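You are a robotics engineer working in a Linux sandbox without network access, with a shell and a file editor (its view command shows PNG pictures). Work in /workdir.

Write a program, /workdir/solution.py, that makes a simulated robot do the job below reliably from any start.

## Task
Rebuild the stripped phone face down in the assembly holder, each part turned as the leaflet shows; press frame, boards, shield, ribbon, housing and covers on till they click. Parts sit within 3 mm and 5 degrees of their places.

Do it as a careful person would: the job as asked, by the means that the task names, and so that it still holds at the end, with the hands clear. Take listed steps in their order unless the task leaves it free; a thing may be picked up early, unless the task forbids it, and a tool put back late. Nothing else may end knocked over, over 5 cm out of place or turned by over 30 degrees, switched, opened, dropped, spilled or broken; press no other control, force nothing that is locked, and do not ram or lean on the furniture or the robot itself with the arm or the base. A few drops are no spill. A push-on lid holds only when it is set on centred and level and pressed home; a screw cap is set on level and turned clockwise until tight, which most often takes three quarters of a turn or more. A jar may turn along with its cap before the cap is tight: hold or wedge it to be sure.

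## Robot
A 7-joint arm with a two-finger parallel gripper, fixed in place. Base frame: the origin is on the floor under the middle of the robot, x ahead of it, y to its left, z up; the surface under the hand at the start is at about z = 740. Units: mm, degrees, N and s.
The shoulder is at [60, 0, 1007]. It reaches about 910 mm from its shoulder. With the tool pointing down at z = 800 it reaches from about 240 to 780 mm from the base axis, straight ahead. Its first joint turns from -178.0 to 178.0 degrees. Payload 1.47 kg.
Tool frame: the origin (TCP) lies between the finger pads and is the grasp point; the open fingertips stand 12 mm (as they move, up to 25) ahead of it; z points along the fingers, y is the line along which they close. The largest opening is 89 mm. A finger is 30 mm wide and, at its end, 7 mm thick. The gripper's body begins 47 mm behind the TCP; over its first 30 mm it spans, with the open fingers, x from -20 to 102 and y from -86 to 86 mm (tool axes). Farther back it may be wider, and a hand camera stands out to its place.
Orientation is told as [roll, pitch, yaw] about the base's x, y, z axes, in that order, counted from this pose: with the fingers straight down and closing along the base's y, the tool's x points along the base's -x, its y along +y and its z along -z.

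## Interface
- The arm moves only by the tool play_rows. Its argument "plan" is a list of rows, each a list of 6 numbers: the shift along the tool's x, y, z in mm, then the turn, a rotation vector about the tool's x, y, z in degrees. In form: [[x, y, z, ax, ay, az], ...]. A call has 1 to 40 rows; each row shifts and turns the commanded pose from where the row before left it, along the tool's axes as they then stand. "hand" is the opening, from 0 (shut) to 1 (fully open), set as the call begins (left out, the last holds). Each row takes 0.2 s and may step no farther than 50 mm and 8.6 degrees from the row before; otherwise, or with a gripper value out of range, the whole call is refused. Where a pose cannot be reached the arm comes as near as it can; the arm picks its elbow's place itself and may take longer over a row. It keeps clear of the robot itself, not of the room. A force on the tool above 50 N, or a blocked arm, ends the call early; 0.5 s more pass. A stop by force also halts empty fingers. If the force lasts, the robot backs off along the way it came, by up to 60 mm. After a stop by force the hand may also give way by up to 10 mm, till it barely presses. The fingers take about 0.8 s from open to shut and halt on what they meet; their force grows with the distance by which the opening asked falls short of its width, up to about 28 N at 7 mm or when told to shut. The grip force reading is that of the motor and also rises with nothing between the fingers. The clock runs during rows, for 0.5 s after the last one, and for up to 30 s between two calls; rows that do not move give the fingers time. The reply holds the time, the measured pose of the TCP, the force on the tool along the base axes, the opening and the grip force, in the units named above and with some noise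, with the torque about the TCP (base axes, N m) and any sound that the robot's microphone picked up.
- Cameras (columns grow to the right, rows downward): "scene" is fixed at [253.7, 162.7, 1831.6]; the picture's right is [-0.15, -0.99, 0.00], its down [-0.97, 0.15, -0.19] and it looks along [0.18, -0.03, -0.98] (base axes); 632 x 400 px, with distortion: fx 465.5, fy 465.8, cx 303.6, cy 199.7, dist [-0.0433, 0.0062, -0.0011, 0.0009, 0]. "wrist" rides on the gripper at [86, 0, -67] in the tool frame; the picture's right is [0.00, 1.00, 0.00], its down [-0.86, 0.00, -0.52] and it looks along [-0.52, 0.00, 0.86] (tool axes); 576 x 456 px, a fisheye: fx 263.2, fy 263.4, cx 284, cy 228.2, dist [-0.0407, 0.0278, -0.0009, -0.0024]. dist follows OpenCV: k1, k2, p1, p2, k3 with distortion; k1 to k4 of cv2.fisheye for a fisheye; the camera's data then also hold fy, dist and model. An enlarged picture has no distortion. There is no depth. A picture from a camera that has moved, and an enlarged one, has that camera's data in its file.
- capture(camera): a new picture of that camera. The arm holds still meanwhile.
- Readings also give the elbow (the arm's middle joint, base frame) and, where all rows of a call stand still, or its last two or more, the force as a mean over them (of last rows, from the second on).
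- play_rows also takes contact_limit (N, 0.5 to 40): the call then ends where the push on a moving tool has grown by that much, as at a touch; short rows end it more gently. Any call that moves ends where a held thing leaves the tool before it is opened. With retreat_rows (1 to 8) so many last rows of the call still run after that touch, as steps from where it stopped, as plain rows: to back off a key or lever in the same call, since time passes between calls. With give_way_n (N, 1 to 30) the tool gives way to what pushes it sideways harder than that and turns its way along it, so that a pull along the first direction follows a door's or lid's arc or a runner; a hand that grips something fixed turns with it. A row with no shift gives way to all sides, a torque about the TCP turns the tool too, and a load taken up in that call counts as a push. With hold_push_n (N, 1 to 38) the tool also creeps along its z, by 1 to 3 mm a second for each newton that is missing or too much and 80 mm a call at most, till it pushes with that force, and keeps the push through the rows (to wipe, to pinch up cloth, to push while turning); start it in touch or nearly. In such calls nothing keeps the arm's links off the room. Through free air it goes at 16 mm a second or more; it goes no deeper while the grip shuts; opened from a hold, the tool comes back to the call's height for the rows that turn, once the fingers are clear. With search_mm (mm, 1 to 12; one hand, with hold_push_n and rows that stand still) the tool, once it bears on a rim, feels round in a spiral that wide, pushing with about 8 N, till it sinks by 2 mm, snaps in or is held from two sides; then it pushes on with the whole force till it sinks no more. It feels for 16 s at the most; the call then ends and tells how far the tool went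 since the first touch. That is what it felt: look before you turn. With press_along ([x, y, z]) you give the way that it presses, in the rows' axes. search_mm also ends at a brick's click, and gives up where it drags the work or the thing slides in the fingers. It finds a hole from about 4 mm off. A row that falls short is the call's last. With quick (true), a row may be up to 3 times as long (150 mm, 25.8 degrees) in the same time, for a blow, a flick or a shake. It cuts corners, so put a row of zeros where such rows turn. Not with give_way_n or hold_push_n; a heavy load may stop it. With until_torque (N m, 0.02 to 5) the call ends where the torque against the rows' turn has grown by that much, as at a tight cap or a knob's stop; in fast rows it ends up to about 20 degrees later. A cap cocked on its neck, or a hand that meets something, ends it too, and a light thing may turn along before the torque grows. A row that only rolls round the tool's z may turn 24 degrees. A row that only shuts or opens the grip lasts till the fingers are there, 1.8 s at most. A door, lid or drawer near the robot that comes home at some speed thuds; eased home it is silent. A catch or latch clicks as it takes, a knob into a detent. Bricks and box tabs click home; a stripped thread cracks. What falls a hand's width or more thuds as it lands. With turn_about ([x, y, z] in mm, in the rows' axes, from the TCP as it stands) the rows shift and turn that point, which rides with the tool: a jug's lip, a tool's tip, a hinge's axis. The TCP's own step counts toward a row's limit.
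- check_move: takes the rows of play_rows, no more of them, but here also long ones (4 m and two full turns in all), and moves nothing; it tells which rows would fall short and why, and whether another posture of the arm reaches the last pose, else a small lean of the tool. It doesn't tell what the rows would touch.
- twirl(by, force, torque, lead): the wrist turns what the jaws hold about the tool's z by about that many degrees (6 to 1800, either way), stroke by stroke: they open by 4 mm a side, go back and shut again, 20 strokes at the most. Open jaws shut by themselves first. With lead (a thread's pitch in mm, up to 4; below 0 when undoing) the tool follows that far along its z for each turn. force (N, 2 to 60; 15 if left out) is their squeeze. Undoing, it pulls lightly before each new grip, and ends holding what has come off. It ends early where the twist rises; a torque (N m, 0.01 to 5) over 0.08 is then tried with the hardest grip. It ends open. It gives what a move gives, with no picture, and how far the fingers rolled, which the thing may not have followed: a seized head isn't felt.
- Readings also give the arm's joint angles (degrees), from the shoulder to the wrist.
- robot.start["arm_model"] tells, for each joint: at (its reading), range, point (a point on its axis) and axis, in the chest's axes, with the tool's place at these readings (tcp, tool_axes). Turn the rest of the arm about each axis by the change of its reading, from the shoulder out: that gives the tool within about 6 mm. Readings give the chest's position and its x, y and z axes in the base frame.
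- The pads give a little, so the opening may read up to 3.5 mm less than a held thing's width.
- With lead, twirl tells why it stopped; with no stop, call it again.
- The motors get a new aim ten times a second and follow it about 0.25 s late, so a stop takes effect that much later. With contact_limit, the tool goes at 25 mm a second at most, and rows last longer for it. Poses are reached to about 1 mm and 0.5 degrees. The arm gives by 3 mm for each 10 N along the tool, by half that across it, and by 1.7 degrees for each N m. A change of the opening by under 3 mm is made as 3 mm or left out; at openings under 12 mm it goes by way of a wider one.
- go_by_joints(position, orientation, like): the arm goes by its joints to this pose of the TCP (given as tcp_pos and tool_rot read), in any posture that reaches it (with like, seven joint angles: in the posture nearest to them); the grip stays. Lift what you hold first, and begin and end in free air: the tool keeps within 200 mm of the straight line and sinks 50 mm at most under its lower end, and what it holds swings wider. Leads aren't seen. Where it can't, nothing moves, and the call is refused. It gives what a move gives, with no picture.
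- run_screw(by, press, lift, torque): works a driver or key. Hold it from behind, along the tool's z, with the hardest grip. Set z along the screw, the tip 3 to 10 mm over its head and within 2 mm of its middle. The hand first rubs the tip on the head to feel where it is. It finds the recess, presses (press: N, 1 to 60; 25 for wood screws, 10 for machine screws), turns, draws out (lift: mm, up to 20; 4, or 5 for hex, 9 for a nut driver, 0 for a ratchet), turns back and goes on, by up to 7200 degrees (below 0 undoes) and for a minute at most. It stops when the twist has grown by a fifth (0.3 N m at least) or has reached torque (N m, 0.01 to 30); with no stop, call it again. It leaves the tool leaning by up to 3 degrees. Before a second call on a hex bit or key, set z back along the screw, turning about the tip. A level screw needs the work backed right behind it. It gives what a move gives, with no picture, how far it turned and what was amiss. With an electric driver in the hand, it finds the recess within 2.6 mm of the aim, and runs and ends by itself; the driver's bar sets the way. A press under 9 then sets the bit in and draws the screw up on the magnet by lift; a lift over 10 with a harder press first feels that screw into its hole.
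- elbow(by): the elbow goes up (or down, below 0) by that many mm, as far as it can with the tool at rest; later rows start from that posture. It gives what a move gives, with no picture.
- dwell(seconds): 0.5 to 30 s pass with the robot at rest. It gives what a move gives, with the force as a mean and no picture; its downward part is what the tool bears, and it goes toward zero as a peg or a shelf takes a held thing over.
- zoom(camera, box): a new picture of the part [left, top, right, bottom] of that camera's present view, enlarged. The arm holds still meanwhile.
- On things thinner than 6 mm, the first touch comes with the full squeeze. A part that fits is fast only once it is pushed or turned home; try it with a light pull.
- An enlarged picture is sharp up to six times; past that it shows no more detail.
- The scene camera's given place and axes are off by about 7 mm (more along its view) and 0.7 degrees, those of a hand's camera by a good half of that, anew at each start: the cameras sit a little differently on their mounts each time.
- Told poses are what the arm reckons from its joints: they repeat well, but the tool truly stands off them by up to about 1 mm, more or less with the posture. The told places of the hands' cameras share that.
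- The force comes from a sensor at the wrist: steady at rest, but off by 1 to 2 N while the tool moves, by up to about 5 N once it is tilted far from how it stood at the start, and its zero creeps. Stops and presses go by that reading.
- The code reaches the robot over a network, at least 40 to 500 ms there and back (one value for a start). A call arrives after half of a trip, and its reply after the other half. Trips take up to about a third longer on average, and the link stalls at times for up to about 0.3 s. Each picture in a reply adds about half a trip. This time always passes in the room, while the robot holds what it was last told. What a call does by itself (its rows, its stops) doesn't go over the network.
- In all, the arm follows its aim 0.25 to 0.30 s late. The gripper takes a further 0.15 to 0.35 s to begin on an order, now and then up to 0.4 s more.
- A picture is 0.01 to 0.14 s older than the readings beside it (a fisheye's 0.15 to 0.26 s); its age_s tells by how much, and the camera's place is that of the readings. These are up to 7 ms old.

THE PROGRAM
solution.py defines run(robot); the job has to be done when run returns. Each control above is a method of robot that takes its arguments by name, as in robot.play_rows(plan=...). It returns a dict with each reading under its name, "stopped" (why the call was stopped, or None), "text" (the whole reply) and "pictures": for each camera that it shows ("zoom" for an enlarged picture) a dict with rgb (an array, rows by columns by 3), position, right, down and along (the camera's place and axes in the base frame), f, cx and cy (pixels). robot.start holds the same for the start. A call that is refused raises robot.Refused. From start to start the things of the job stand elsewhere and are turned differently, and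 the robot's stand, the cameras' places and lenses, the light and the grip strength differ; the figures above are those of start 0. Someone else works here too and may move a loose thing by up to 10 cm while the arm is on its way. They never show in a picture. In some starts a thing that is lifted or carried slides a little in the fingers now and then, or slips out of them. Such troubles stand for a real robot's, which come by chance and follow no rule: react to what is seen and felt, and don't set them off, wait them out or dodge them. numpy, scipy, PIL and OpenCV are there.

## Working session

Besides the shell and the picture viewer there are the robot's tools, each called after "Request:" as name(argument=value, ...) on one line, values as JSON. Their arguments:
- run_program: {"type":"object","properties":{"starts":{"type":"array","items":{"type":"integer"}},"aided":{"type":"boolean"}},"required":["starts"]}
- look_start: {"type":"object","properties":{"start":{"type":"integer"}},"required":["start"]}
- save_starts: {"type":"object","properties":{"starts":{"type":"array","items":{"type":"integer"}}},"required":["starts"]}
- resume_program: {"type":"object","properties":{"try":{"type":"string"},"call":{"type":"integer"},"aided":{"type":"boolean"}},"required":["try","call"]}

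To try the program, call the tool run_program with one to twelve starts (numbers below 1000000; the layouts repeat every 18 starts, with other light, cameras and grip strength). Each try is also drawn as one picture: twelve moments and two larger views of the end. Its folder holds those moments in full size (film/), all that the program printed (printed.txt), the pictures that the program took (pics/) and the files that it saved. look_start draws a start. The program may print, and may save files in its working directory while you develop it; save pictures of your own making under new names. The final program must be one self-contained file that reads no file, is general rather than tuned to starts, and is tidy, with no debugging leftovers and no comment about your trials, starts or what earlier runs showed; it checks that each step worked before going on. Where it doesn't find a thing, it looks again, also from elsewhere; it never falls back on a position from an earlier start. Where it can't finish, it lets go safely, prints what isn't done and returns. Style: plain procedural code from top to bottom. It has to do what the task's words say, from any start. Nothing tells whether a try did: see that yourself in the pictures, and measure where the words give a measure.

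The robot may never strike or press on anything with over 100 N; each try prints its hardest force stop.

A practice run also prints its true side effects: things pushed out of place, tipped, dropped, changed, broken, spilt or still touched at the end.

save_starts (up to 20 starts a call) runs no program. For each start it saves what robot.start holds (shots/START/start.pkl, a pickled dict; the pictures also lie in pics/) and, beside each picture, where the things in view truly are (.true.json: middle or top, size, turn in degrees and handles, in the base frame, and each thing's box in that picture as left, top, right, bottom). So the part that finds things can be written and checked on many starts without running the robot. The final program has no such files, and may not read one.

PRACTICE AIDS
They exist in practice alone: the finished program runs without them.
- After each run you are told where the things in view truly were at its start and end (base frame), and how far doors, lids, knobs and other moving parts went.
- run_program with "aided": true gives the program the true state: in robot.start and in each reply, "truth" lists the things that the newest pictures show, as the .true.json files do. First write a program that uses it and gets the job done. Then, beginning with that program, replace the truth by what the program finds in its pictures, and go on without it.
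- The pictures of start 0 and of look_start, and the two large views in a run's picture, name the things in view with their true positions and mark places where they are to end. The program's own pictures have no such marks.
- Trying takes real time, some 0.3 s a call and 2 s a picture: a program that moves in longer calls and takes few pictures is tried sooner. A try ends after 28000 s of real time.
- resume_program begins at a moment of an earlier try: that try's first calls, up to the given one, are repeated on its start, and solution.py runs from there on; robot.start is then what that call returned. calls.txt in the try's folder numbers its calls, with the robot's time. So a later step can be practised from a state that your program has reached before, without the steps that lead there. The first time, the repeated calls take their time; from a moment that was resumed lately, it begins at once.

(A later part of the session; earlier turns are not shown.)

Request:
run_program(starts=[0,6,1,5,12,13,16,17,9,10], aided=true)

```text
start 0: the program ran to its end; ended at 1549 s after 633 calls; force stops 0; side effects: none; picture: runs/038_start0/film.png
truly, at the start (base frame, mm): copper backed screen middle [428.0, 358.0, 754.0], turned -92.0 degrees; large camera module middle [623.0, 205.0, 756.0], turned -105.0 degrees; gold camera module middle [611.0, 162.0, 756.0], turned -105.0 degrees; blue selfie camera middle [378.0, 92.0, 743.0], turned 2.0 degrees; red ear speaker middle [571.0, 173.0, 755.0], turned -105.0 degrees; round vibration motor middle [542.0, 227.0, 755.0], turned -105.0 degrees; black loudspeaker middle [502.0, 238.0, 756.0], turned -105.0 degrees; yellow headphone jack middle [530.0, 184.0, 756.0], turned -105.0 degrees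; white pouch battery middle [360.0, -98.0, 755.0], turned -71.0 degrees; pocketed middle frame middle [431.0, 458.0, 756.0], turned -92.0 degrees; large teal circuit board middle [487.0, -35.0, 754.0], turned -71.0 degrees; small teal port board middle [440.0, -51.0, 755.0], turned -71.0 degrees; silver shield can middle [490.0, 195.0, 754.0], turned -105.0 degrees; orange ribbon link middle [481.0, -84.0, 753.0], turned -71.0 degrees; black inner housing middle [516.0, -210.0, 752.0], turned -89.0 degrees; steel blue back plate middle [517.0, -310.0, 754.0], turned -89.0 degrees
truly, at the end (base frame, mm): copper backed screen middle [428.0, 358.0, 754.0], turned -92.0 degrees; large camera module middle [623.0, 205.0, 756.0], turned -105.0 degrees; gold camera module middle [611.0, 162.0, 756.0], turned -105.0 degrees; red ear speaker middle [571.0, 173.0, 755.0], turned -105.0 degrees; black loudspeaker middle [502.0, 238.0, 756.0], turned -105.0 degrees; yellow headphone jack middle [361.0, 70.0, 743.0], turned 90.0 degrees; white pouch battery middle [360.0, -98.0, 755.0], turned -71.0 degrees; pocketed middle frame middle [431.0, 458.0, 756.0], turned -92.0 degrees; large teal circuit board middle [487.0, -35.0, 754.0], turned -71.0 degrees; small teal port board middle [440.0, -51.0, 755.0], turned -71.0 degrees; silver shield can middle [490.0, 195.0, 754.0], turned -105.0 degrees; orange ribbon link middle [481.0, -84.0, 753.0], turned -71.0 degrees; black inner housing middle [516.0, -210.0, 752.0], turned -89.0 degrees; steel blue back plate middle [517.0, -310.0, 754.0], turned -89.0 degrees; twin lens cover middle [451.0, 229.0, 755.0], turned -105.0 degrees; circuit rest middle [418.0, -78.0, 746.0], turned -71.0 degrees

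start 6: the program ran to its end; ended at 829 s after 331 calls; force stops 0; side effects: none; picture: runs/038_start6/film.png
truly, at the start (base frame, mm): copper backed screen middle [268.0, 609.0, 754.0], turned -46.0 degrees; large camera module middle [334.0, 512.0, 756.0], turned -56.0 degrees; gold camera module middle [358.0, 476.0, 756.0], turned -56.0 degrees; blue selfie camera middle [175.0, 469.0, 743.0], turned 46.0 degrees; red ear speaker middle [323.0, 452.0, 755.0], turned -56.0 degrees; black loudspeaker middle [229.0, 443.0, 756.0], turned -56.0 degrees; white pouch battery middle [501.0, 243.0, 755.0], turned -27.0 degrees; pocketed middle frame middle [198.0, 681.0, 756.0], turned -46.0 degrees; large teal circuit board middle [548.0, 377.0, 754.0], turned -27.0 degrees; small teal port board middle [526.0, 332.0, 755.0], turned -27.0 degrees; silver shield can middle [253.0, 406.0, 754.0], turned -56.0 degrees; orange ribbon link middle [578.0, 337.0, 753.0], turned -27.0 degrees; black inner housing middle [645.0, 228.0, 752.0], turned -49.0 degrees; steel blue back plate middle [711.0, 153.0, 754.0], turned -49.0 degrees; twin lens cover middle [202.0, 399.0, 755.0], turned -56.0 degrees; small parts rest middle [276.0, 448.0, 746.0], turned -56.0 degrees
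truly, at the end (base frame, mm): copper backed screen middle [268.0, 609.0, 754.0], turned -46.0 degrees; large camera module middle [475.0, 357.0, 751.0], turned 152.0 degrees; gold camera module middle [358.0, 476.0, 756.0], turned -56.0 degrees; blue selfie camera middle [175.0, 469.0, 743.0], turned 46.0 degrees; red ear speaker middle [340.0, 304.0, 742.0], turned 136.0 degrees; round vibration motor middle [264.0, 466.0, 755.0], turned -56.0 degrees; black loudspeaker middle [229.0, 443.0, 756.0], turned -56.0 degrees; yellow headphone jack middle [288.0, 429.0, 756.0], turned -56.0 degrees; white pouch battery middle [501.0, 243.0, 755.0], turned -27.0 degrees; pocketed middle frame middle [198.0, 681.0, 756.0], turned -46.0 degrees; large teal circuit board middle [548.0, 377.0, 754.0], turned -27.0 degrees; small teal port board middle [526.0, 332.0, 755.0], turned -27.0 degrees; silver shield can middle [253.0, 406.0, 754.0], turned -56.0 degrees; orange ribbon link middle [578.0, 337.0, 753.0], turned -27.0 degrees; black inner housing middle [645.0, 228.0, 752.0], turned -49.0 degrees; steel blue back plate middle [711.0, 153.0, 754.0], turned -49.0 degrees

start 1: the program ran to its end; ended at 2124 s after 913 calls; force stops 0; side effects: none; picture: runs/038_start1/film.png
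truly, at the start (base frame, mm): copper backed screen middle [530.0, 261.0, 754.0], turned -94.0 degrees; large camera module middle [437.0, 166.0, 756.0], turned -76.0 degrees; gold camera module middle [447.0, 124.0, 756.0], turned -76.0 degrees; blue selfie camera middle [376.0, -27.0, 753.0], turned -85.0 degrees; red ear speaker middle [406.0, 114.0, 755.0], turned -76.0 degrees; round vibration motor middle [355.0, 147.0, 755.0], turned -76.0 degrees; black loudspeaker middle [314.0, 137.0, 756.0], turned -76.0 degrees; yellow headphone jack middle [365.0, 104.0, 756.0], turned -76.0 degrees; white pouch battery middle [379.0, -163.0, 755.0], turned -77.0 degrees; pocketed middle frame middle [537.0, 361.0, 756.0], turned -94.0 degrees; large teal circuit board middle [513.0, -114.0, 754.0], turned -77.0 degrees; small teal port board middle [464.0, -125.0, 755.0], turned -77.0 degrees; silver shield can middle [325.0, 94.0, 754.0], turned -76.0 degrees; orange ribbon link middle [501.0, -162.0, 753.0], turned -77.0 degrees; black inner housing middle [467.0, -274.0, 752.0], turned -96.0 degrees; steel blue back plate middle [457.0, -373.0, 754.0], turned -96.0 degrees
truly, at the end (base frame, mm): copper backed screen middle [447.0, -25.0, 759.0], turned -90.0 degrees; large camera module middle [506.0, -3.0, 764.0], turned 90.0 degrees; gold camera module middle [489.0, -3.0, 764.0], turned -90.0 degrees; round vibration motor middle [398.0, -1.0, 764.0], turned -78.0 degrees; black loudspeaker middle [306.0, 28.0, 745.0], turned -141.0 degrees; white pouch battery middle [439.0, -25.0, 764.0], turned -90.0 degrees; pocketed middle frame middle [447.0, -25.0, 763.0], turned -90.0 degrees; large teal circuit board middle [584.0, 164.0, 741.0], turned 95.0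 degrees; small teal port board middle [385.0, -44.0, 765.0], turned -99.0 degrees; orange ribbon link middle [447.0, -101.0, 745.0], turned -78.0 degrees; black inner housing middle [447.0, -25.0, 769.0], turned -89.0 degrees; steel blue back plate middle [457.0, -373.0, 754.0], turned -96.0 degrees; twin lens cover middle [275.0, 105.0, 755.0], turned -76.0 degrees; circuit rest middle [443.0, -150.0, 747.0], turned -78.0 degrees; small parts rest middle [360.0, 125.0, 746.0], turned -76.0 degrees; phone rebuild leaflet middle [706.0, -47.0, 873.0], turned -95.0 degrees
The shield lies flush, but no click was heard.

start 5: the program ran to its end; ended at 1731 s after 1106 calls; force stops 0; side effects: none; picture: runs/038_start5/film.png
truly, at the start (base frame, mm): copper backed screen middle [275.0, 466.0, 754.0], turned -48.0 degrees; large camera module middle [402.0, 461.0, 756.0], turned -46.0 degrees; gold camera module middle [433.0, 430.0, 756.0], turned -46.0 degrees; red ear speaker middle [403.0, 400.0, 755.0], turned -46.0 degrees; round vibration motor middle [342.0, 403.0, 755.0], turned -46.0 degrees; black loudspeaker middle [312.0, 373.0, 756.0], turned -46.0 degrees; yellow headphone jack middle [373.0, 371.0, 756.0], turned -46.0 degrees; white pouch battery middle [570.0, 178.0, 755.0], turned -36.0 degrees; pocketed middle frame middle [208.0, 540.0, 756.0], turned -48.0 degrees; large teal circuit board middle [639.0, 302.0, 754.0], turned -36.0 degrees; small teal port board middle [609.0, 262.0, 755.0], turned -36.0 degrees; silver shield can middle [342.0, 342.0, 754.0], turned -46.0 degrees; orange ribbon link middle [661.0, 259.0, 753.0], turned -36.0 degrees; black inner housing middle [720.0, 166.0, 752.0], turned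 -36.0 degrees; steel blue back plate middle [801.0, 108.0, 754.0], turned -36.0 degrees; twin lens cover middle [294.0, 325.0, 755.0], turned -46.0 degrees
truly, at the end (base frame, mm): copper backed screen middle [511.0, 333.0, 759.0], turned -45.0 degrees; large camera module middle [537.0, 391.0, 764.0], turned -46.0 degrees; gold camera module middle [524.0, 378.0, 764.0], turned -45.0 degrees; blue selfie camera middle [553.0, 378.0, 764.0], turned 45.0 degrees; red ear speaker middle [567.0, 365.0, 764.0], turned -45.0 degrees; black loudspeaker middle [453.0, 304.0, 764.0], turned -46.0 degrees; yellow headphone jack middle [464.0, 295.0, 764.0], turned 133.0 degrees; white pouch battery middle [504.0, 327.0, 764.0], turned -45.0 degrees; pocketed middle frame middle [511.0, 333.0, 763.0], turned -45.0 degrees; large teal circuit board middle [545.0, 356.0, 765.0], turned -45.0 degrees; small teal port board middle [481.0, 282.0, 765.0], turned -47.0 degrees; silver shield can middle [512.0, 350.0, 768.0], turned -45.0 degrees; orange ribbon link middle [661.0, 259.0, 753.0], turned -36.0 degrees; black inner housing middle [720.0, 166.0, 752.0], turned -36.0 degrees; steel blue back plate middle [801.0, 108.0, 754.0], turned -36.0 degrees; twin lens cover middle [294.0, 325.0, 755.0], turned -46.0 degrees

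start 12: the program ran to its end; ended at 2071 s after 1014 calls; force stops 0; side effects: none; picture: runs/038_start12/film.png
truly, at the start (base frame, mm): copper backed screen middle [385.0, 610.0, 754.0], turned -10.0 degrees; large camera module middle [491.0, 537.0, 756.0], turned -43.0 degrees; gold camera module middle [523.0, 508.0, 756.0], turned -43.0 degrees; red ear speaker middle [495.0, 477.0, 755.0], turned -43.0 degrees; black loudspeaker middle [406.0, 445.0, 756.0], turned -43.0 degrees; yellow headphone jack middle [466.0, 446.0, 756.0], turned -43.0 degrees; white pouch battery middle [563.0, 206.0, 755.0], turned -51.0 degrees; pocketed middle frame middle [287.0, 626.0, 756.0], turned -10.0 degrees; large teal circuit board middle [661.0, 309.0, 754.0], turned -51.0 degrees; small teal port board middle [622.0, 278.0, 755.0], turned -51.0 degrees; silver shield can middle [438.0, 415.0, 754.0], turned -43.0 degrees; orange ribbon link middle [672.0, 261.0, 753.0], turned -51.0 degrees; black inner housing middle [689.0, 118.0, 752.0], turned -65.0 degrees; steel blue back plate middle [730.0, 27.0, 754.0], turned -65.0 degrees; twin lens cover middle [391.0, 396.0, 755.0], turned -43.0 degrees; circuit rest middle [610.0, 245.0, 746.0], turned -51.0 degrees
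truly, at the end (base frame, mm): copper backed screen middle [546.0, 369.0, 759.0], turned -45.0 degrees; round vibration motor middle [471.0, 399.0, 744.0], turned 20.0 degrees; pocketed middle frame middle [546.0, 369.0, 763.0], turned -45.0 degrees; black inner housing middle [546.0, 369.0, 767.0], turned -45.0 degrees; steel blue back plate middle [546.0, 369.0, 770.0], turned -45.0 degrees; twin lens cover middle [566.0, 420.0, 771.0], turned -45.0 degrees; small parts rest middle [450.0, 461.0, 746.0], turned -43.0 degrees; circuit rest middle [610.0, 245.0, 746.0], turned -51.0 degrees; phone rebuild leaflet middle [764.0, 500.0, 873.0], turned -51.0 degrees; wide parts rest middle [336.0, 618.0, 746.0], turned -10.0 degrees; wide parts rest middle [709.0, 73.0, 746.0], turned -65.0 degrees

start 13: the program ran to its end; ended at 457 s after 194 calls; force stops 0; side effects: none; picture: runs/038_start13/film.png
truly, at the start (base frame, mm): copper backed screen middle [173.0, 560.0, 754.0], turned -49.0 degrees; large camera module middle [293.0, 531.0, 756.0], turned -43.0 degrees; gold camera module middle [325.0, 501.0, 756.0], turned -43.0 degrees; blue selfie camera middle [395.0, 457.0, 743.0], turned 152.0 degrees; red ear speaker middle [297.0, 470.0, 755.0], turned -43.0 degrees; round vibration motor middle [236.0, 469.0, 755.0], turned -43.0 degrees; black loudspeaker middle [207.0, 439.0, 756.0], turned -43.0 degrees; yellow headphone jack middle [268.0, 439.0, 756.0], turned -43.0 degrees; white pouch battery middle [422.0, 176.0, 755.0], turned -45.0 degrees; pocketed middle frame middle [107.0, 636.0, 756.0], turned -49.0 degrees; large teal circuit board middle [509.0, 288.0, 754.0], turned -45.0 degrees; small teal port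 board middle [474.0, 253.0, 755.0], turned -45.0 degrees; silver shield can middle [240.0, 409.0, 754.0], turned -43.0 degrees; orange ribbon link middle [524.0, 242.0, 753.0], turned -45.0 degrees; black inner housing middle [543.0, 120.0, 752.0], turned -47.0 degrees; steel blue back plate middle [611.0, 47.0, 754.0], turned -47.0 degrees
truly, at the end (base frame, mm): copper backed screen middle [404.0, 369.0, 759.0], turned -45.0 degrees; large camera module middle [300.0, 510.0, 748.0], turned -102.0 degrees; gold camera module middle [325.0, 501.0, 756.0], turned -43.0 degrees; blue selfie camera middle [395.0, 457.0, 743.0], turned 152.0 degrees; red ear speaker middle [297.0, 470.0, 755.0], turned -43.0 degrees; round vibration motor middle [236.0, 469.0, 755.0], turned -43.0 degrees; black loudspeaker middle [207.0, 439.0, 756.0], turned -43.0 degrees; yellow headphone jack middle [268.0, 440.0, 756.0], turned -43.0 degrees; white pouch battery middle [422.0, 176.0, 755.0], turned -45.0 degrees; pocketed middle frame middle [267.0, 535.0, 754.0], turned -67.0 degrees; large teal circuit board middle [509.0, 288.0, 754.0], turned -45.0 degrees; small teal port board middle [474.0, 253.0, 755.0], turned -45.0 degrees; silver shield can middle [240.0, 409.0, 754.0], turned -43.0 degrees; orange ribbon link middle [524.0, 242.0, 753.0], turned -45.0 degrees; black inner housing middle [543.0, 120.0, 752.0], turned -47.0 degrees; steel blue back plate middle [611.0, 47.0, 754.0], turned -47.0 degrees

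start 16: the program ran to its end; ended at 4922 s after 1789 calls; force stops 0; side effects: none; picture: runs/038_start16/film.png
truly, at the start (base frame, mm): copper backed screen middle [451.0, 295.0, 754.0], turned -121.0 degrees; large camera module middle [557.0, 182.0, 756.0], turned -92.0 degrees; gold camera module middle [556.0, 139.0, 756.0], turned -92.0 degrees; red ear speaker middle [514.0, 140.0, 755.0], turned -92.0 degrees; round vibration motor middle [473.0, 185.0, 755.0], turned -92.0 degrees; black loudspeaker middle [431.0, 187.0, 756.0], turned -92.0 degrees; yellow headphone jack middle [472.0, 141.0, 756.0], turned -92.0 degrees; white pouch battery middle [436.0, -117.0, 755.0], turned -90.0 degrees; pocketed middle frame middle [504.0, 381.0, 756.0], turned -121.0 degrees; large teal circuit board middle [577.0, -99.0, 754.0], turned -90.0 degrees; small teal port board middle [527.0, -99.0, 755.0], turned -90.0 degrees; silver shield can middle [430.0, 143.0, 754.0], turned -92.0 degrees; orange ribbon link middle [555.0, -143.0, 753.0], turned -90.0 degrees; black inner housing middle [462.0, -244.0, 752.0], turned -123.0 degrees; steel blue back plate middle [408.0, -328.0, 754.0], turned -123.0 degrees; twin lens cover middle [385.0, 166.0, 755.0], turned -92.0 degrees
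truly, at the end (base frame, mm): copper backed screen middle [497.0, 25.0, 759.0], turned -90.0 degrees; large camera module middle [557.0, 48.0, 764.0], turned -90.0 degrees; gold camera module middle [361.0, 68.0, 745.0], turned 0.0 degrees; red ear speaker middle [541.0, 47.0, 766.0], turned -134.0 degrees; round vibration motor middle [478.0, 147.0, 747.0], turned 70.0 degrees; yellow headphone jack middle [447.0, 50.0, 769.0], turned -110.0 degrees; white pouch battery middle [489.0, 25.0, 764.0], turned -90.0 degrees; pocketed middle frame middle [497.0, 25.0, 763.0], turned -90.0 degrees; small teal port board middle [440.0, 10.0, 765.0], turned -88.0 degrees; silver shield can middle [318.0, -117.0, 741.0], turned 0.0 degrees; orange ribbon link middle [488.0, 2.0, 767.0], turned -89.0 degrees; black inner housing middle [497.0, 25.0, 769.0], turned -90.0 degrees; steel blue back plate middle [408.0, -328.0, 754.0], turned -123.0 degrees; twin lens cover middle [395.0, 162.0, 755.0], turned -93.0 degrees; small parts rest middle [483.0, 159.0, 746.0], turned -93.0 degrees; circuit rest middle [497.0, -117.0, 746.0], turned -90.0 degrees

start 17: the program ran to its end; ended at 1994 s after 784 calls; force stops 0; side effects: none; picture: runs/038_start17/film.png
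truly, at the start (base frame, mm): copper backed screen middle [387.0, 275.0, 754.0], turned -113.0 degrees; large camera module middle [485.0, 151.0, 756.0], turned -93.0 degrees; gold camera module middle [483.0, 107.0, 756.0], turned -93.0 degrees; blue selfie camera middle [315.0, -62.0, 743.0], turned -157.0 degrees; red ear speaker middle [441.0, 109.0, 755.0], turned -93.0 degrees; round vibration motor middle [401.0, 155.0, 755.0], turned -93.0 degrees; black loudspeaker middle [359.0, 158.0, 756.0], turned -93.0 degrees; yellow headphone jack middle [399.0, 112.0, 756.0], turned -93.0 degrees; white pouch battery middle [324.0, -151.0, 755.0], turned -95.0 degrees; pocketed middle frame middle [426.0, 367.0, 756.0], turned -113.0 degrees; large teal circuit board middle [466.0, -146.0, 754.0], turned -95.0 degrees; small teal port board middle [416.0, -142.0, 755.0], turned -95.0 degrees; silver shield can middle [357.0, 114.0, 754.0], turned -93.0 degrees; orange ribbon link middle [440.0, -188.0, 753.0], turned -95.0 degrees; black inner housing middle [390.0, -294.0, 752.0], turned -89.0 degrees; steel blue back plate middle [391.0, -394.0, 754.0], turned -89.0 degrees
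truly, at the end (base frame, mm): copper backed screen middle [447.0, -25.0, 759.0], turned -90.0 degrees; large camera module middle [506.0, -3.0, 764.0], turned -180.0 degrees; gold camera module middle [488.0, -2.0, 764.0], turned -90.0 degrees; round vibration motor middle [398.0, 0.0, 764.0], turned -96.0 degrees; yellow headphone jack middle [387.0, -19.0, 764.0], turned -90.0 degrees; white pouch battery middle [439.0, -24.0, 764.0], turned -90.0 degrees; pocketed middle frame middle [447.0, -25.0, 763.0], turned -90.0 degrees; small teal port board middle [390.0, -40.0, 765.0], turned -88.0 degrees; orange ribbon link middle [438.0, -47.0, 767.0], turned -91.0 degrees; black inner housing middle [447.0, -25.0, 769.0], turned -90.0 degrees; steel blue back plate middle [391.0, -394.0, 754.0], turned -89.0 degrees; twin lens cover middle [312.0, 139.0, 755.0], turned -93.0 degrees; small parts rest middle [400.0, 134.0, 746.0], turned -93.0 degrees; circuit rest middle [367.0, -172.0, 747.0], turned -96.0 degrees; phone rebuild leaflet middle [706.0, 51.0, 873.0], turned -91.0 degrees; wide parts rest middle [390.0, -344.0, 746.0], turned -89.0 degrees

start 9: the program ran to its end; ended at 2800 s after 1380 calls; force stops 0; side effects: none; picture: runs/038_start9/film.png
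truly, at the start (base frame, mm): copper backed screen middle [115.0, 602.0, 754.0], turned -67.0 degrees; large camera module middle [229.0, 572.0, 756.0], turned -44.0 degrees; gold camera module middle [260.0, 541.0, 756.0], turned -44.0 degrees; red ear speaker middle [231.0, 511.0, 755.0], turned -44.0 degrees; black loudspeaker middle [141.0, 481.0, 756.0], turned -44.0 degrees; yellow headphone jack middle [202.0, 481.0, 756.0], turned -44.0 degrees; white pouch battery middle [369.0, 258.0, 755.0], turned -48.0 degrees; pocketed middle frame middle [76.0, 694.0, 756.0], turned -67.0 degrees; large teal circuit board middle [462.0, 366.0, 754.0], turned -48.0 degrees; small teal port board middle [424.0, 332.0, 755.0], turned -48.0 degrees; silver shield can middle [173.0, 450.0, 754.0], turned -44.0 degrees; orange ribbon link middle [475.0, 318.0, 753.0], turned -48.0 degrees; black inner housing middle [570.0, 284.0, 752.0], turned -41.0 degrees; steel blue back plate middle [646.0, 218.0, 754.0], turned -41.0 degrees; twin lens cover middle [125.0, 433.0, 755.0], turned -44.0 degrees; small parts rest middle [186.0, 496.0, 746.0], turned -44.0 degrees
truly, at the end (base frame, mm): copper backed screen middle [334.0, 439.0, 759.0], turned -45.0 degrees; gold camera module middle [261.0, 541.0, 756.0], turned -44.0 degrees; pocketed middle frame middle [334.0, 439.0, 763.0], turned -45.0 degrees; small teal port board middle [355.0, 364.0, 747.0], turned -45.0 degrees; black inner housing middle [334.0, 439.0, 767.0], turned -45.0 degrees; steel blue back plate middle [334.0, 439.0, 770.0], turned -45.0 degrees; twin lens cover middle [354.0, 490.0, 771.0], turned -46.0 degrees; small parts rest middle [186.0, 496.0, 746.0], turned -44.0 degrees; circuit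 rest middle [414.0, 299.0, 747.0], turned -48.0 degrees; phone rebuild leaflet middle [519.0, 680.0, 873.0], turned -51.0 degrees; wide parts rest middle [95.0, 648.0, 746.0], turned -67.0 degrees; wide parts rest middle [608.0, 252.0, 747.0], turned -41.0 degrees

start 10: the program ran to its end; ended at 3148 s after 1337 calls; force stops 0; side effects: none; picture: runs/038_start10/film.png
truly, at the start (base frame, mm): copper backed screen middle [171.0, 606.0, 754.0], turned -35.0 degrees; large camera module middle [288.0, 526.0, 756.0], turned -46.0 degrees; gold camera module middle [318.0, 495.0, 756.0], turned -46.0 degrees; red ear speaker middle [288.0, 465.0, 755.0], turned -46.0 degrees; black loudspeaker middle [197.0, 439.0, 756.0], turned -46.0 degrees; yellow headphone jack middle [258.0, 436.0, 756.0], turned -46.0 degrees; white pouch battery middle [357.0, 211.0, 755.0], turned -67.0 degrees; pocketed middle frame middle [90.0, 664.0, 756.0], turned -35.0 degrees; large teal circuit board middle [480.0, 283.0, 754.0], turned -67.0 degrees; small teal port board middle [434.0, 263.0, 755.0], turned -67.0 degrees; silver shield can middle [228.0, 407.0, 754.0], turned -46.0 degrees; orange ribbon link middle [477.0, 234.0, 753.0], turned -67.0 degrees; black inner housing middle [584.0, 209.0, 752.0], turned -41.0 degrees; steel blue back plate middle [658.0, 143.0, 754.0], turned -41.0 degrees; twin lens cover middle [179.0, 391.0, 755.0], turned -46.0 degrees; small parts rest middle [243.0, 452.0, 746.0], turned -46.0 degrees
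truly, at the end (base frame, mm): copper backed screen middle [370.0, 405.0, 759.0], turned -45.0 degrees; large camera module middle [396.0, 462.0, 764.0], turned -46.0 degrees; gold camera module middle [350.0, 486.0, 743.0], turned 45.0 degrees; round vibration motor middle [276.0, 413.0, 742.0], turned -146.0 degrees; white pouch battery middle [363.0, 398.0, 764.0], turned -45.0 degrees; pocketed middle frame middle [370.0, 405.0, 763.0], turned -45.0 degrees; small teal port board middle [340.0, 353.0, 765.0], turned -45.0 degrees; silver shield can middle [290.0, 420.0, 741.0], turned -57.0 degrees; orange ribbon link middle [426.0, 290.0, 745.0], turned 97.0 degrees; black inner housing middle [369.0, 405.0, 771.0], turned -45.0 degrees; steel blue back plate middle [658.0, 143.0, 754.0], turned -41.0 degrees; twin lens cover middle [181.0, 394.0, 755.0], turned -46.0 degrees; small parts rest middle [244.0, 455.0, 746.0], turned -46.0 degrees; circuit rest middle [410.0, 234.0, 746.0], turned -72.0 degrees; phone rebuild leaflet middle [593.0, 595.0, 873.0], turned -63.0 degrees; wide parts rest middle [131.0, 635.0, 746.0], turned -35.0 degrees
```

```bash
cd /workdir; for s in 0 6 1 5 12; do N=60 python3 work/sm.py 038_start$s | grep -v -E "guesses|side\?|face |stray |touched" | cut -c1-150; done
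```

```text
== 038_start0 0 parts  633  1548 
  41   110 SHORT 0.79 4.93
  50   131 aside selfie camera (561.18 -19.56 745.00 | -89.92 | 0.0 0.0) (561.57 -19.56 745.06 | -89.80 | 0.2 0.1)
  64   172 aside selfie camera (565.20 -31.55 745.00 | 0.08 | 0.0 0.0) (565.44 -37.38 745.05 | 0.03 | 68.0 -0.1)
  70   188 FLIP1 selfie camera (565.59 -37.40 748.70 | -0.34 | -0.0 -0.2) TRUE tilt 90 z [740.0, 748.0] yaw -0.1 at [114.  69.]
  82   236 aside selfie camera (557.18 -15.57 748.00 | -89.92 | 0.0 0.0) (551.18 -15.90 747.00 | -90.05 | 54.8 -0.2)
  86   245 LANDED selfie camera TRUE tilt 180 z [740.0, 745.0] yaw -0.1 at [93. 57.] #7
 136   363 aside selfie camera (361.05 76.17 745.00 | -179.92 | 0.0 0.0) (361.36 82.76 745.15 | 179.86 | 68.0 -0.3)
 174   434 TEXT ['out of reach, approached as far as the arm can: row 23 (row 23: joint 6, 7 at its end (1 is at the shoulder); short b
 177   442 TEXT ['out of reach, approached as far as the arm can: row 4 (row 4: joint 6, 7 at its end (1 is at the shoulder); short by 
 178   445 TEXT ['out of reach, approached as far as the arm can: row 3 (row 3: joint 6, 7 at its end (1 is at the shoulder); short by 
 179   447 TEXT ['out of reach, approached as far as the arm can: row 2 (row 2: joint 6, 7 at its end (1 is at the shoulder); short by 
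 179   448 NOPICK None
 187   463 TEXT ['out of reach, approached as far as the arm can: row 23 (row 23: joint 6, 7 at its end (1 is at the shoulder); short b
 190   472 TEXT ['out of reach, approached as far as the arm can: row 4 (row 4: joint 6, 7 at its end (1 is at the shoulder); short by 
 191   475 TEXT ['out of reach, approached as far as the arm can: row 4 (row 4: joint 6, 7 at its end (1 is at the shoulder); short by 
 192   476 TEXT ['out of reach, approached as far as the arm can: row 2 (row 2: joint 6, 7 at its end (1 is at the shoulder); short by 
 192   478 NOPICK None
 200   493 TEXT ['out of reach, approached as far as the arm can: row 23 (row 23: joint 6, 7 at its end (1 is at the shoulder); short b
 203   502 TEXT ['out of reach, approached as far as the arm can: row 4 (row 4: joint 6, 7 at its end (1 is at the shoulder); short by 
 204   504 TEXT ['out of reach, approached as far as the arm can: row 4 (row 4: joint 6, 7 at its end (1 is at the shoulder); short by 
 205   506 TEXT ['out of reach, approached as far as the arm can: row 2 (row 2: joint 6, 7 at its end (1 is at the shoulder); short by 
 205   508 NOPICK None
 213   522 TEXT ['out of reach, approached as far as the arm can: row 23 (row 23: joint 6, 7 at its end (1 is at the shoulder); short b
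 216   531 TEXT ['out of reach, approached as far as the arm can: row 4 (row 4: joint 6, 7 at its end (1 is at the shoulder); short by 
 217   534 TEXT ['out of reach, approached as far as the arm can: row 4 (row 4: joint 6, 7 at its end (1 is at the shoulder); short by 
 218   536 TEXT ['out of reach, approached as far as the arm can: row 2 (row 2: joint 6, 7 at its end (1 is at the shoulder); short by 
 218   537 NOPICK None
 226   552 TEXT ['out of reach, approached as far as the arm can: row 23 (row 23: joint 6, 7 at its end (1 is at the shoulder); short b
 229   561 TEXT ['out of reach, approached as far as the arm can: row 4 (row 4: joint 6, 7 at its end (1 is at the shoulder); short by 
 230   564 TEXT ['out of reach, approached as far as the arm can: row 4 (row 4: joint 6, 7 at its end (1 is at the shoulder); short by 
 231   565 TEXT ['out of reach, approached as far as the arm can: row 2 (row 2: joint 6, 7 at its end (1 is at the shoulder); short by 
 231   566 NOPICK None
 241   592 TEXT ['out of reach, approached as far as the arm can: row 13 (row 13: the arm is stretched; short by 8.0 mm and 1.0 degrees
 242   597 TEXT ['out of reach, approached as far as the arm can: row 3 (row 3: joint 6 at its end (1 is at the shoulder); short by 6.0
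 243   598 TEXT ['out of reach, approached as far as the arm can: row 2 (row 2: joint 6 at its end (1 is at the shoulder); short by 8.0
 244   600 TEXT ['out of reach, approached as far as the arm can: row 1 (row 1: joint 6 at its end (1 is at the shoulder); short by 5.0
 245   601 TEXT ['out of reach, approached as far as the arm can: row 3 (row 3: joint 6 at its end (1 is at the shoulder); short by 6.0
== 038_start6 0 parts  331   828 
  69   152 TEXT ['stopped in row 11: the held thing left the tool; the commanded pose is now the measured one']
  70   156 LOST large camera (479.85 321.62 808.36 | -6.40 | 0.0 0.0) 2.00
  74   166 FLIP1 large camera None TRUE tilt 38 z [743.0, 758.0] yaw 17.0 at [59. -8.]
  88   207 aside ear speaker (359.72 222.84 744.60 | -135.00 | 0.0 0.0) (354.38 228.42 747.15 | -135.01 | 70.2 0.1)
  94   223 FLIP1 ear speaker (354.81 227.55 748.44 | 42.84 | 10.2 -2.8) TRUE tilt 90 z [740.0, 748.0] yaw -90.0 at [  65. -184.]
 104   254 TEXT ['stopped in row 11: the held thing left the tool; the commanded pose is now the measured one']
 105   259 LOST ear speaker (421.15 382.82 808.16 | -84.90 | -0.1 0.2) 4.40
 107   263 LANDED ear speaker TRUE tilt 90 z [750.0, 758.0] yaw -64.0 at [ 34. -73.] #7
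 169   410 aside ear speaker (416.31 522.65 748.00 | -45.00 | 0.0 0.0) (416.22 523.02 747.34 | -44.90 | -0.1 -0.1)
 185   453 aside ear speaker (416.31 522.65 748.00 | -45.00 | 0.0 0.0) (416.39 523.14 747.96 | -45.10 | 0.2 0.2)
 200   491 aside ear speaker (416.31 522.65 748.00 | -45.00 | 0.0 0.0) (416.12 523.02 748.05 | -45.20 | -0.0 -0.1)
 216   531 aside ear speaker (416.31 522.65 748.00 | -45.00 | 0.0 0.0) (416.67 522.57 748.84 | -45.20 | -0.2 -0.1)
 232   571 aside ear speaker (416.31 522.65 748.00 | -45.00 | 0.0 0.0) (416.15 523.09 748.34 | -44.80 | 0.0 0.1)
 310   772 aside ear speaker (342.76 307.70 748.00 | -45.00 | 0.0 0.0) (342.71 307.47 748.20 | -45.00 | 0.1 0.0)
 325   813 aside ear speaker (342.76 307.70 748.00 | -45.00 | 0.0 0.0) (338.33 303.09 746.03 | -45.00 | 54.9 0.0)
 331   828 FLIP2 ear speaker (339.27 303.86 745.65 | -43.66 | 0.0 -0.1) TRUE tilt 0 z [740.0, 745.0] yaw 1.0 at [   1. -141.]
== 038_start1 10 parts  913  2124 
  50   130 aside selfie camera (491.40 69.89 745.00 | -90.00 | 0.0 0.0) (490.98 69.61 745.55 | -89.82 | 0.3 0.0)
  89   218 DROPPED frame 65
  91   221 LANDED frame TRUE tilt 12 z [745.0, 764.0] yaw -2.0 at [-316.   95.] #12
 126   330 placed frame 3 (0.10 0.26 1.37 | -0.02 | -0.0 0.0) -1 TRUE tilt 0 z [761.0, 767.0] yaw -0.0 at [-1. -0.]
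 135   358 placed frame 4 (-0.27 -0.51 0.19 | -0.01 | -0.0 0.1) 0 TRUE tilt 0 z [760.0, 765.0] yaw -0.0 at [-1. -0.]
 183   466 DROPPED small board 120
 185   469 LANDED small board TRUE tilt 179 z [763.0, 768.0] yaw 0.0 at [ 13. -58.] #26
 220   538 PINCH -3.23 0.49
 222   543 NOPICK None
 236   581 PINCH -2.66 -0.25
 237   581 TEXT ['heard: pop']
 241   598 aside small board (535.40 105.89 741.20 | 0.00 | 0.0 0.0) (535.46 106.01 742.09 | 0.08 | -0.1 0.1)
 256   635 PINCH -0.50 1.46
 258   639 NOPICK None
 274   678 PINCH -0.09 0.57
 276   682 NOPICK None
 294   727 PINCH 0.05 0.81
 296   731 NOPICK None
 304   752 PINCH 0.18 0.55
 306   756 NOPICK None
 314   777 PINCH 0.19 0.51
 316   781 NOPICK None
 324   802 PINCH 0.24 0.73
 326   806 NOPICK None
 344   851 PINCH -0.07 0.47
 346   855 NOPICK None
 347   857 FAIL ll     raise Trouble(f"the {name} couldn't be seated") <run_path>.Trouble: the small board couldn't be seated 
 384   925 DROPPED large camera 15
 386   928 LANDED large camera TRUE tilt 0 z [745.0, 751.0] yaw 6.9 at [-165.    9.] #50
 413   977 placed large camera 2 (-0.33 -0.23 0.09 | -0.32 | 0.0 -0.1) 0 TRUE tilt 0 z [761.0, 767.0] yaw -0.1 at [-23.  59.]
 449  1050 DROPPED selfie camera 105
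 451  1053 LANDED selfie camera TRUE tilt 0 z [763.0, 768.0] yaw -0.2 at [-3. 48.] #61
 473  1093 placed selfie camera 2 (-0.56 -0.01 0.09 | -0.15 | 0.1 21.4) 0 TRUE tilt 20 z [761.0, 769.0] yaw -0.1 at [-4. 62.]
 473  1093 coax [-0.01 -4.48] (0.00 0.00 0.00 | 0.00 | 0.0 0.0) 0.00
 481  1113 placed selfie camera 3 (-0.50 0.01 0.12 | -0.20 | 0.3 21.4) 0 TRUE tilt 19 z [761.0, 769.0] yaw -0.1 at [-4. 63.]
 481  1113 coax [-0.08 -4.42] (0.00 -0.00 0.00 | -0.00 | 0.0 0.0) 0.00
 489  1133 placed selfie camera 4 (-0.50 -0.00 0.11 | -0.10 | 0.1 21.7) 0 TRUE tilt 19 z [761.0, 769.0] yaw -0.0 at [-4. 63.]
 489  1133 coax [-0.01 -4.45] (0.00 -6.00 0.00 | 0.00 | 0.0 0.0) 0.30
 497  1154 placed selfie camera 5 (-0.44 0.02 0.12 | -0.17 | -0.2 21.6) 0 TRUE tilt 19 z [761.0, 769.0] yaw 0.1 at [-4. 63.]
 497  1154 coax [-0.02 -4.39] (0.00 -6.00 0.00 | -0.00 | 0.0 0.0) 0.30
 505  1174 placed selfie camera 6 (-0.45 0.02 0.13 | -0.13 | 0.1 21.1) 0 TRUE tilt 19 z [761.0, 769.0] yaw 0.1 at [-4. 63.]
 505  1174 coax [-0.05 -4.35] (0.00 -2.00 0.00 | -0.00 | 0.0 0.0) 0.10
== 038_start5 12 parts 1106  1731 
  69   153 DROPPED frame 100
  71   156 LANDED frame TRUE tilt 6 z [745.0, 765.0] yaw -4.9 at [-265.  -27.] #8
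 110   243 placed frame 3 (-0.32 -0.51 0.19 | 0.04 | 0.0 0.1) 0 TRUE tilt 0 z [760.0, 765.0] yaw 0.0 at [0. 0.]
 158   354 DROPPED small board 105
 160   357 LANDED small board TRUE tilt 6 z [763.0, 771.0] yaw -4.0 at [ 27. -58.] #21
 167   374 PINCH -2.02 1.26
 172   379 SLID small board (0.09 -0.78 -1.30 | -0.70 | -1.3 0.9)
 190   417 placed small board 3 (0.02 -0.03 0.15 | -2.02 | -0.3 0.2) 0 TRUE tilt 0 z [763.0, 768.0] yaw -2.1 at [ 17. -57.]
 222   478 DROPPED large camera 65
 224   481 LANDED large camera TRUE tilt 0 z [740.0, 746.0] yaw 23.9 at [-70.  37.] #33
 236   514 aside large camera (410.40 235.13 745.80 | -45.05 | 0.0 0.0) (410.62 235.18 745.98 | -45.13 | 0.3 -0.2)
 262   564 placed large camera 3 (-0.25 0.14 0.09 | -0.97 | 0.0 0.0) 0 TRUE tilt 0 z [761.0, 767.0] yaw -1.0 at [-21.  60.]
 296   631 SHORT 5.67 5.36
 296   631 NOPICK touch
 303   650 SHORT 0.87 5.12
 311   662 DROPPED selfie camera 35
 313   665 LANDED selfie camera TRUE tilt 0 z [750.0, 755.0] yaw -29.0 at [-52. -11.] #45
 319   682 SHORT 0.72 5.55
 326   698 aside selfie camera (413.23 237.96 745.00 | -45.05 | 0.0 0.0) (413.39 238.20 745.78 | -45.10 | 0.1 0.3)
 334   720 SHORT 0.77 5.26
 359   758 placed selfie camera 4 (-0.37 -0.52 -0.63 | -0.23 | -0.0 0.1) 0 TRUE tilt 0 z [761.0, 766.0] yaw 0.0 at [-0. 62.]
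 399   834 DROPPED loudspeaker 5
 401   837 LANDED loudspeaker TRUE tilt 0 z [745.0, 750.0] yaw -19.1 at [-135.  -66.] #57
 419   880 aside loudspeaker (410.40 235.13 745.00 | -45.05 | 0.0 0.0) (410.55 235.58 744.81 | -45.06 | 0.3 -0.1)
 444   927 placed loudspeaker 3 (-0.13 0.11 -0.13 | -1.05 | -0.0 0.0) 0 TRUE tilt 0 z [761.0, 766.0] yaw -1.0 at [-19. -61.]
 532  1118 aside headphone jack (413.23 237.96 747.00 | -45.05 | 0.0 0.0) (409.50 232.83 746.34 | -45.06 | 55.0 -0.1)
 568  1188 TEXT ['out of reach, approached as far as the arm can: row 3 (row 3: joint 6, 7 at its end (1 is at the shoulder); short by 
 570  1196 TEXT ['out of reach, approached as far as the arm can: row 1 (row 1: joint 6, 7 at its end (1 is at the shoulder); short by 
 572  1199 TEXT ['out of reach, approached as far as the arm can: row 1 (row 1: joint 6, 7 at its end (1 is at the shoulder); short by 
 579  1209 DROPPED battery 45
 581  1212 LANDED battery TRUE tilt 2 z [743.0, 751.0] yaw -11.0 at [ 91. -42.] #86
 590  1228 TEXT ['out of reach, approached as far as the arm can: row 8 (row 8: joint 6, 7 at its end (1 is at the shoulder); short by 
 591  1234 TEXT ['out of reach, approached as far as the arm can: row 3 (row 3: joint 6, 7 at its end (1 is at the shoulder); short by 
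 592  1235 TEXT ['out of reach, approached as far as the arm can: row 2 (row 2: joint 6, 7 at its end (1 is at the shoulder); short by 
 592  1236 NOPICK None
 614  1280 placed battery 3 (0.13 -0.23 0.08 | -0.30 | 0.0 0.0) 0 TRUE tilt 0 z [761.0, 766.0] yaw -0.0 at [ 1. -9.]
 615  1280 TEXT ['out of reach, approached as far as the arm can: row 9 (row 9: joint 6, 7 at its end (1 is at the shoulder); short by 
 628  1311 TEXT ['out of reach, approached as far as the arm can: row 10 (row 10: joint 6 at its end (1 is at the shoulder); short by 1
 629  1315 LOST shield (513.04 350.65 810.42 | -45.20 | 0.1 0.1) 18.90
 629  1315 FAIL  while it carried the {stage.part.name}") <run_path>.Trouble: the arm was stopped while it carried the shield 
 632  1319 TEXT ['out of reach, approached as far as the arm can: row 1 (row 1: joint 6 at its end (1 is at the shoulder); short by 6.0
 633  1320 TEXT ['out of reach, approached as far as the arm can: row 2 (row 2: joint 6, 7 at its end (1 is at the shoulder); short by 
 634  1321 TEXT ['out of reach, approached as far as the arm can: row 2 (row 2: joint 6 at its end (1 is at the shoulder); short by 8.0
 635  1322 TEXT ['out of reach, approached as far as the arm can: row 1 (row 1: joint 6 at its end (1 is at the shoulder); short by 3.0
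 636  1323 TEXT ['out of reach, approached as far as the arm can: row 2 (row 2: joint 6, 7 at its end (1 is at the shoulder); short by 
 637  1324 TEXT ['out of reach, approached as far as the arm can: row 2 (row 2: joint 6 at its end (1 is at the shoulder); short by 8.0
 638  1325 TEXT ['out of reach, approached as far as the arm can: row 1 (row 1: joint 6 at its end (1 is at the shoulder); short by 4.0
== 038_start12 15 parts 1014  2071 
  47   105 DROPPED screen 30
  49   109 LANDED screen TRUE tilt 8 z [739.0, 759.0] yaw 27.0 at [-194.   49.] #4
  56   127 PINCH -3.24 1.94
  73   158 placed screen 2 (-0.21 -0.49 0.19 | 0.07 | 0.0 0.2) 0 TRUE tilt 0 z [758.0, 760.0] yaw 0.0 at [-2. -1.]
 115   268 DROPPED large board 120
 117   272 LANDED large board TRUE tilt 1 z [763.0, 767.0] yaw -1.0 at [11. 27.] #16
 124   292 PINCH -1.10 1.20
 151   344 placed large board 3 (-0.01 -0.03 0.18 | -0.07 | -0.1 0.1) 0 TRUE tilt 0 z [763.0, 766.0] yaw 0.1 at [ 8. 40.]
 194   437 DROPPED gold camera 20
 196   440 LANDED gold camera TRUE tilt 0 z [740.0, 746.0] yaw 1.2 at [-84.  63.] #29
 255   538 placed gold camera 2 (-0.04 -0.19 -0.01 | 1.10 | -0.1 0.1) 0 TRUE tilt 0 z [761.0, 767.0] yaw 1.2 at [-23.  40.]
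 293   611 DROPPED ear speaker 20
 295   614 LANDED ear speaker TRUE tilt 0 z [750.0, 755.0] yaw 33.2 at [-55.  66.] #41
 445   900 TEXT ["out of reach, approached as far as the arm can: row 10 (row 10: the arm would meet the robot's body; short by 7.0 mm 
 450   903 TEXT ["out of reach, approached as far as the arm can: row 7 (row 7: the arm would meet the robot's body; short by 33.0 mm a
 455   906 TEXT ["out of reach, approached as far as the arm can: row 1 (row 1: the arm would meet the robot's body; short by 11.0 mm a
 456   915 TEXT ["out of reach, approached as far as the arm can: row 1 (row 1: the arm would meet the robot's body; short by 12.0 mm a
 457   916 TEXT ["out of reach, approached as far as the arm can: row 1 (row 1: the arm would meet the robot's body; short by 12.0 mm a
 458   917 TEXT ["out of reach, approached as far as the arm can: row 1 (row 1: the arm would meet the robot's body; short by 12.0 mm a
 459   918 TEXT ["out of reach, approached as far as the arm can: row 1 (row 1: the arm would meet the robot's body; short by 11.0 mm a
 460   918 TEXT ["out of reach, approached as far as the arm can: row 1 (row 1: the arm would meet the robot's body; short by 11.0 mm a
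 531  1088 FAIL n locate     raise Trouble(f"the {thing.name} wasn't found") <run_path>.Trouble: the ear speaker wasn't found 
 542  1127 aside selfie camera (461.93 266.72 745.00 | 44.99 | 0.0 0.0) (461.96 267.04 745.19 | 44.80 | -0.1 0.1)
 569  1176 placed selfie camera 2 (0.28 -0.39 -0.40 | -0.11 | -0.0 0.0) 0 TRUE tilt 0 z [761.0, 766.0] yaw 0.4 at [-2. 61.]
 586  1212 DROPPED vibration motor 45
 588  1217 LANDED vibration motor TRUE tilt 92 z [738.0, 751.0] yaw 0.4 at [-74. -29.] #61
 614  1251 TEXT ["out of reach, approached as far as the arm can: row 12 (row 12: the arm would meet the robot's body; short by 7.0 mm 
```

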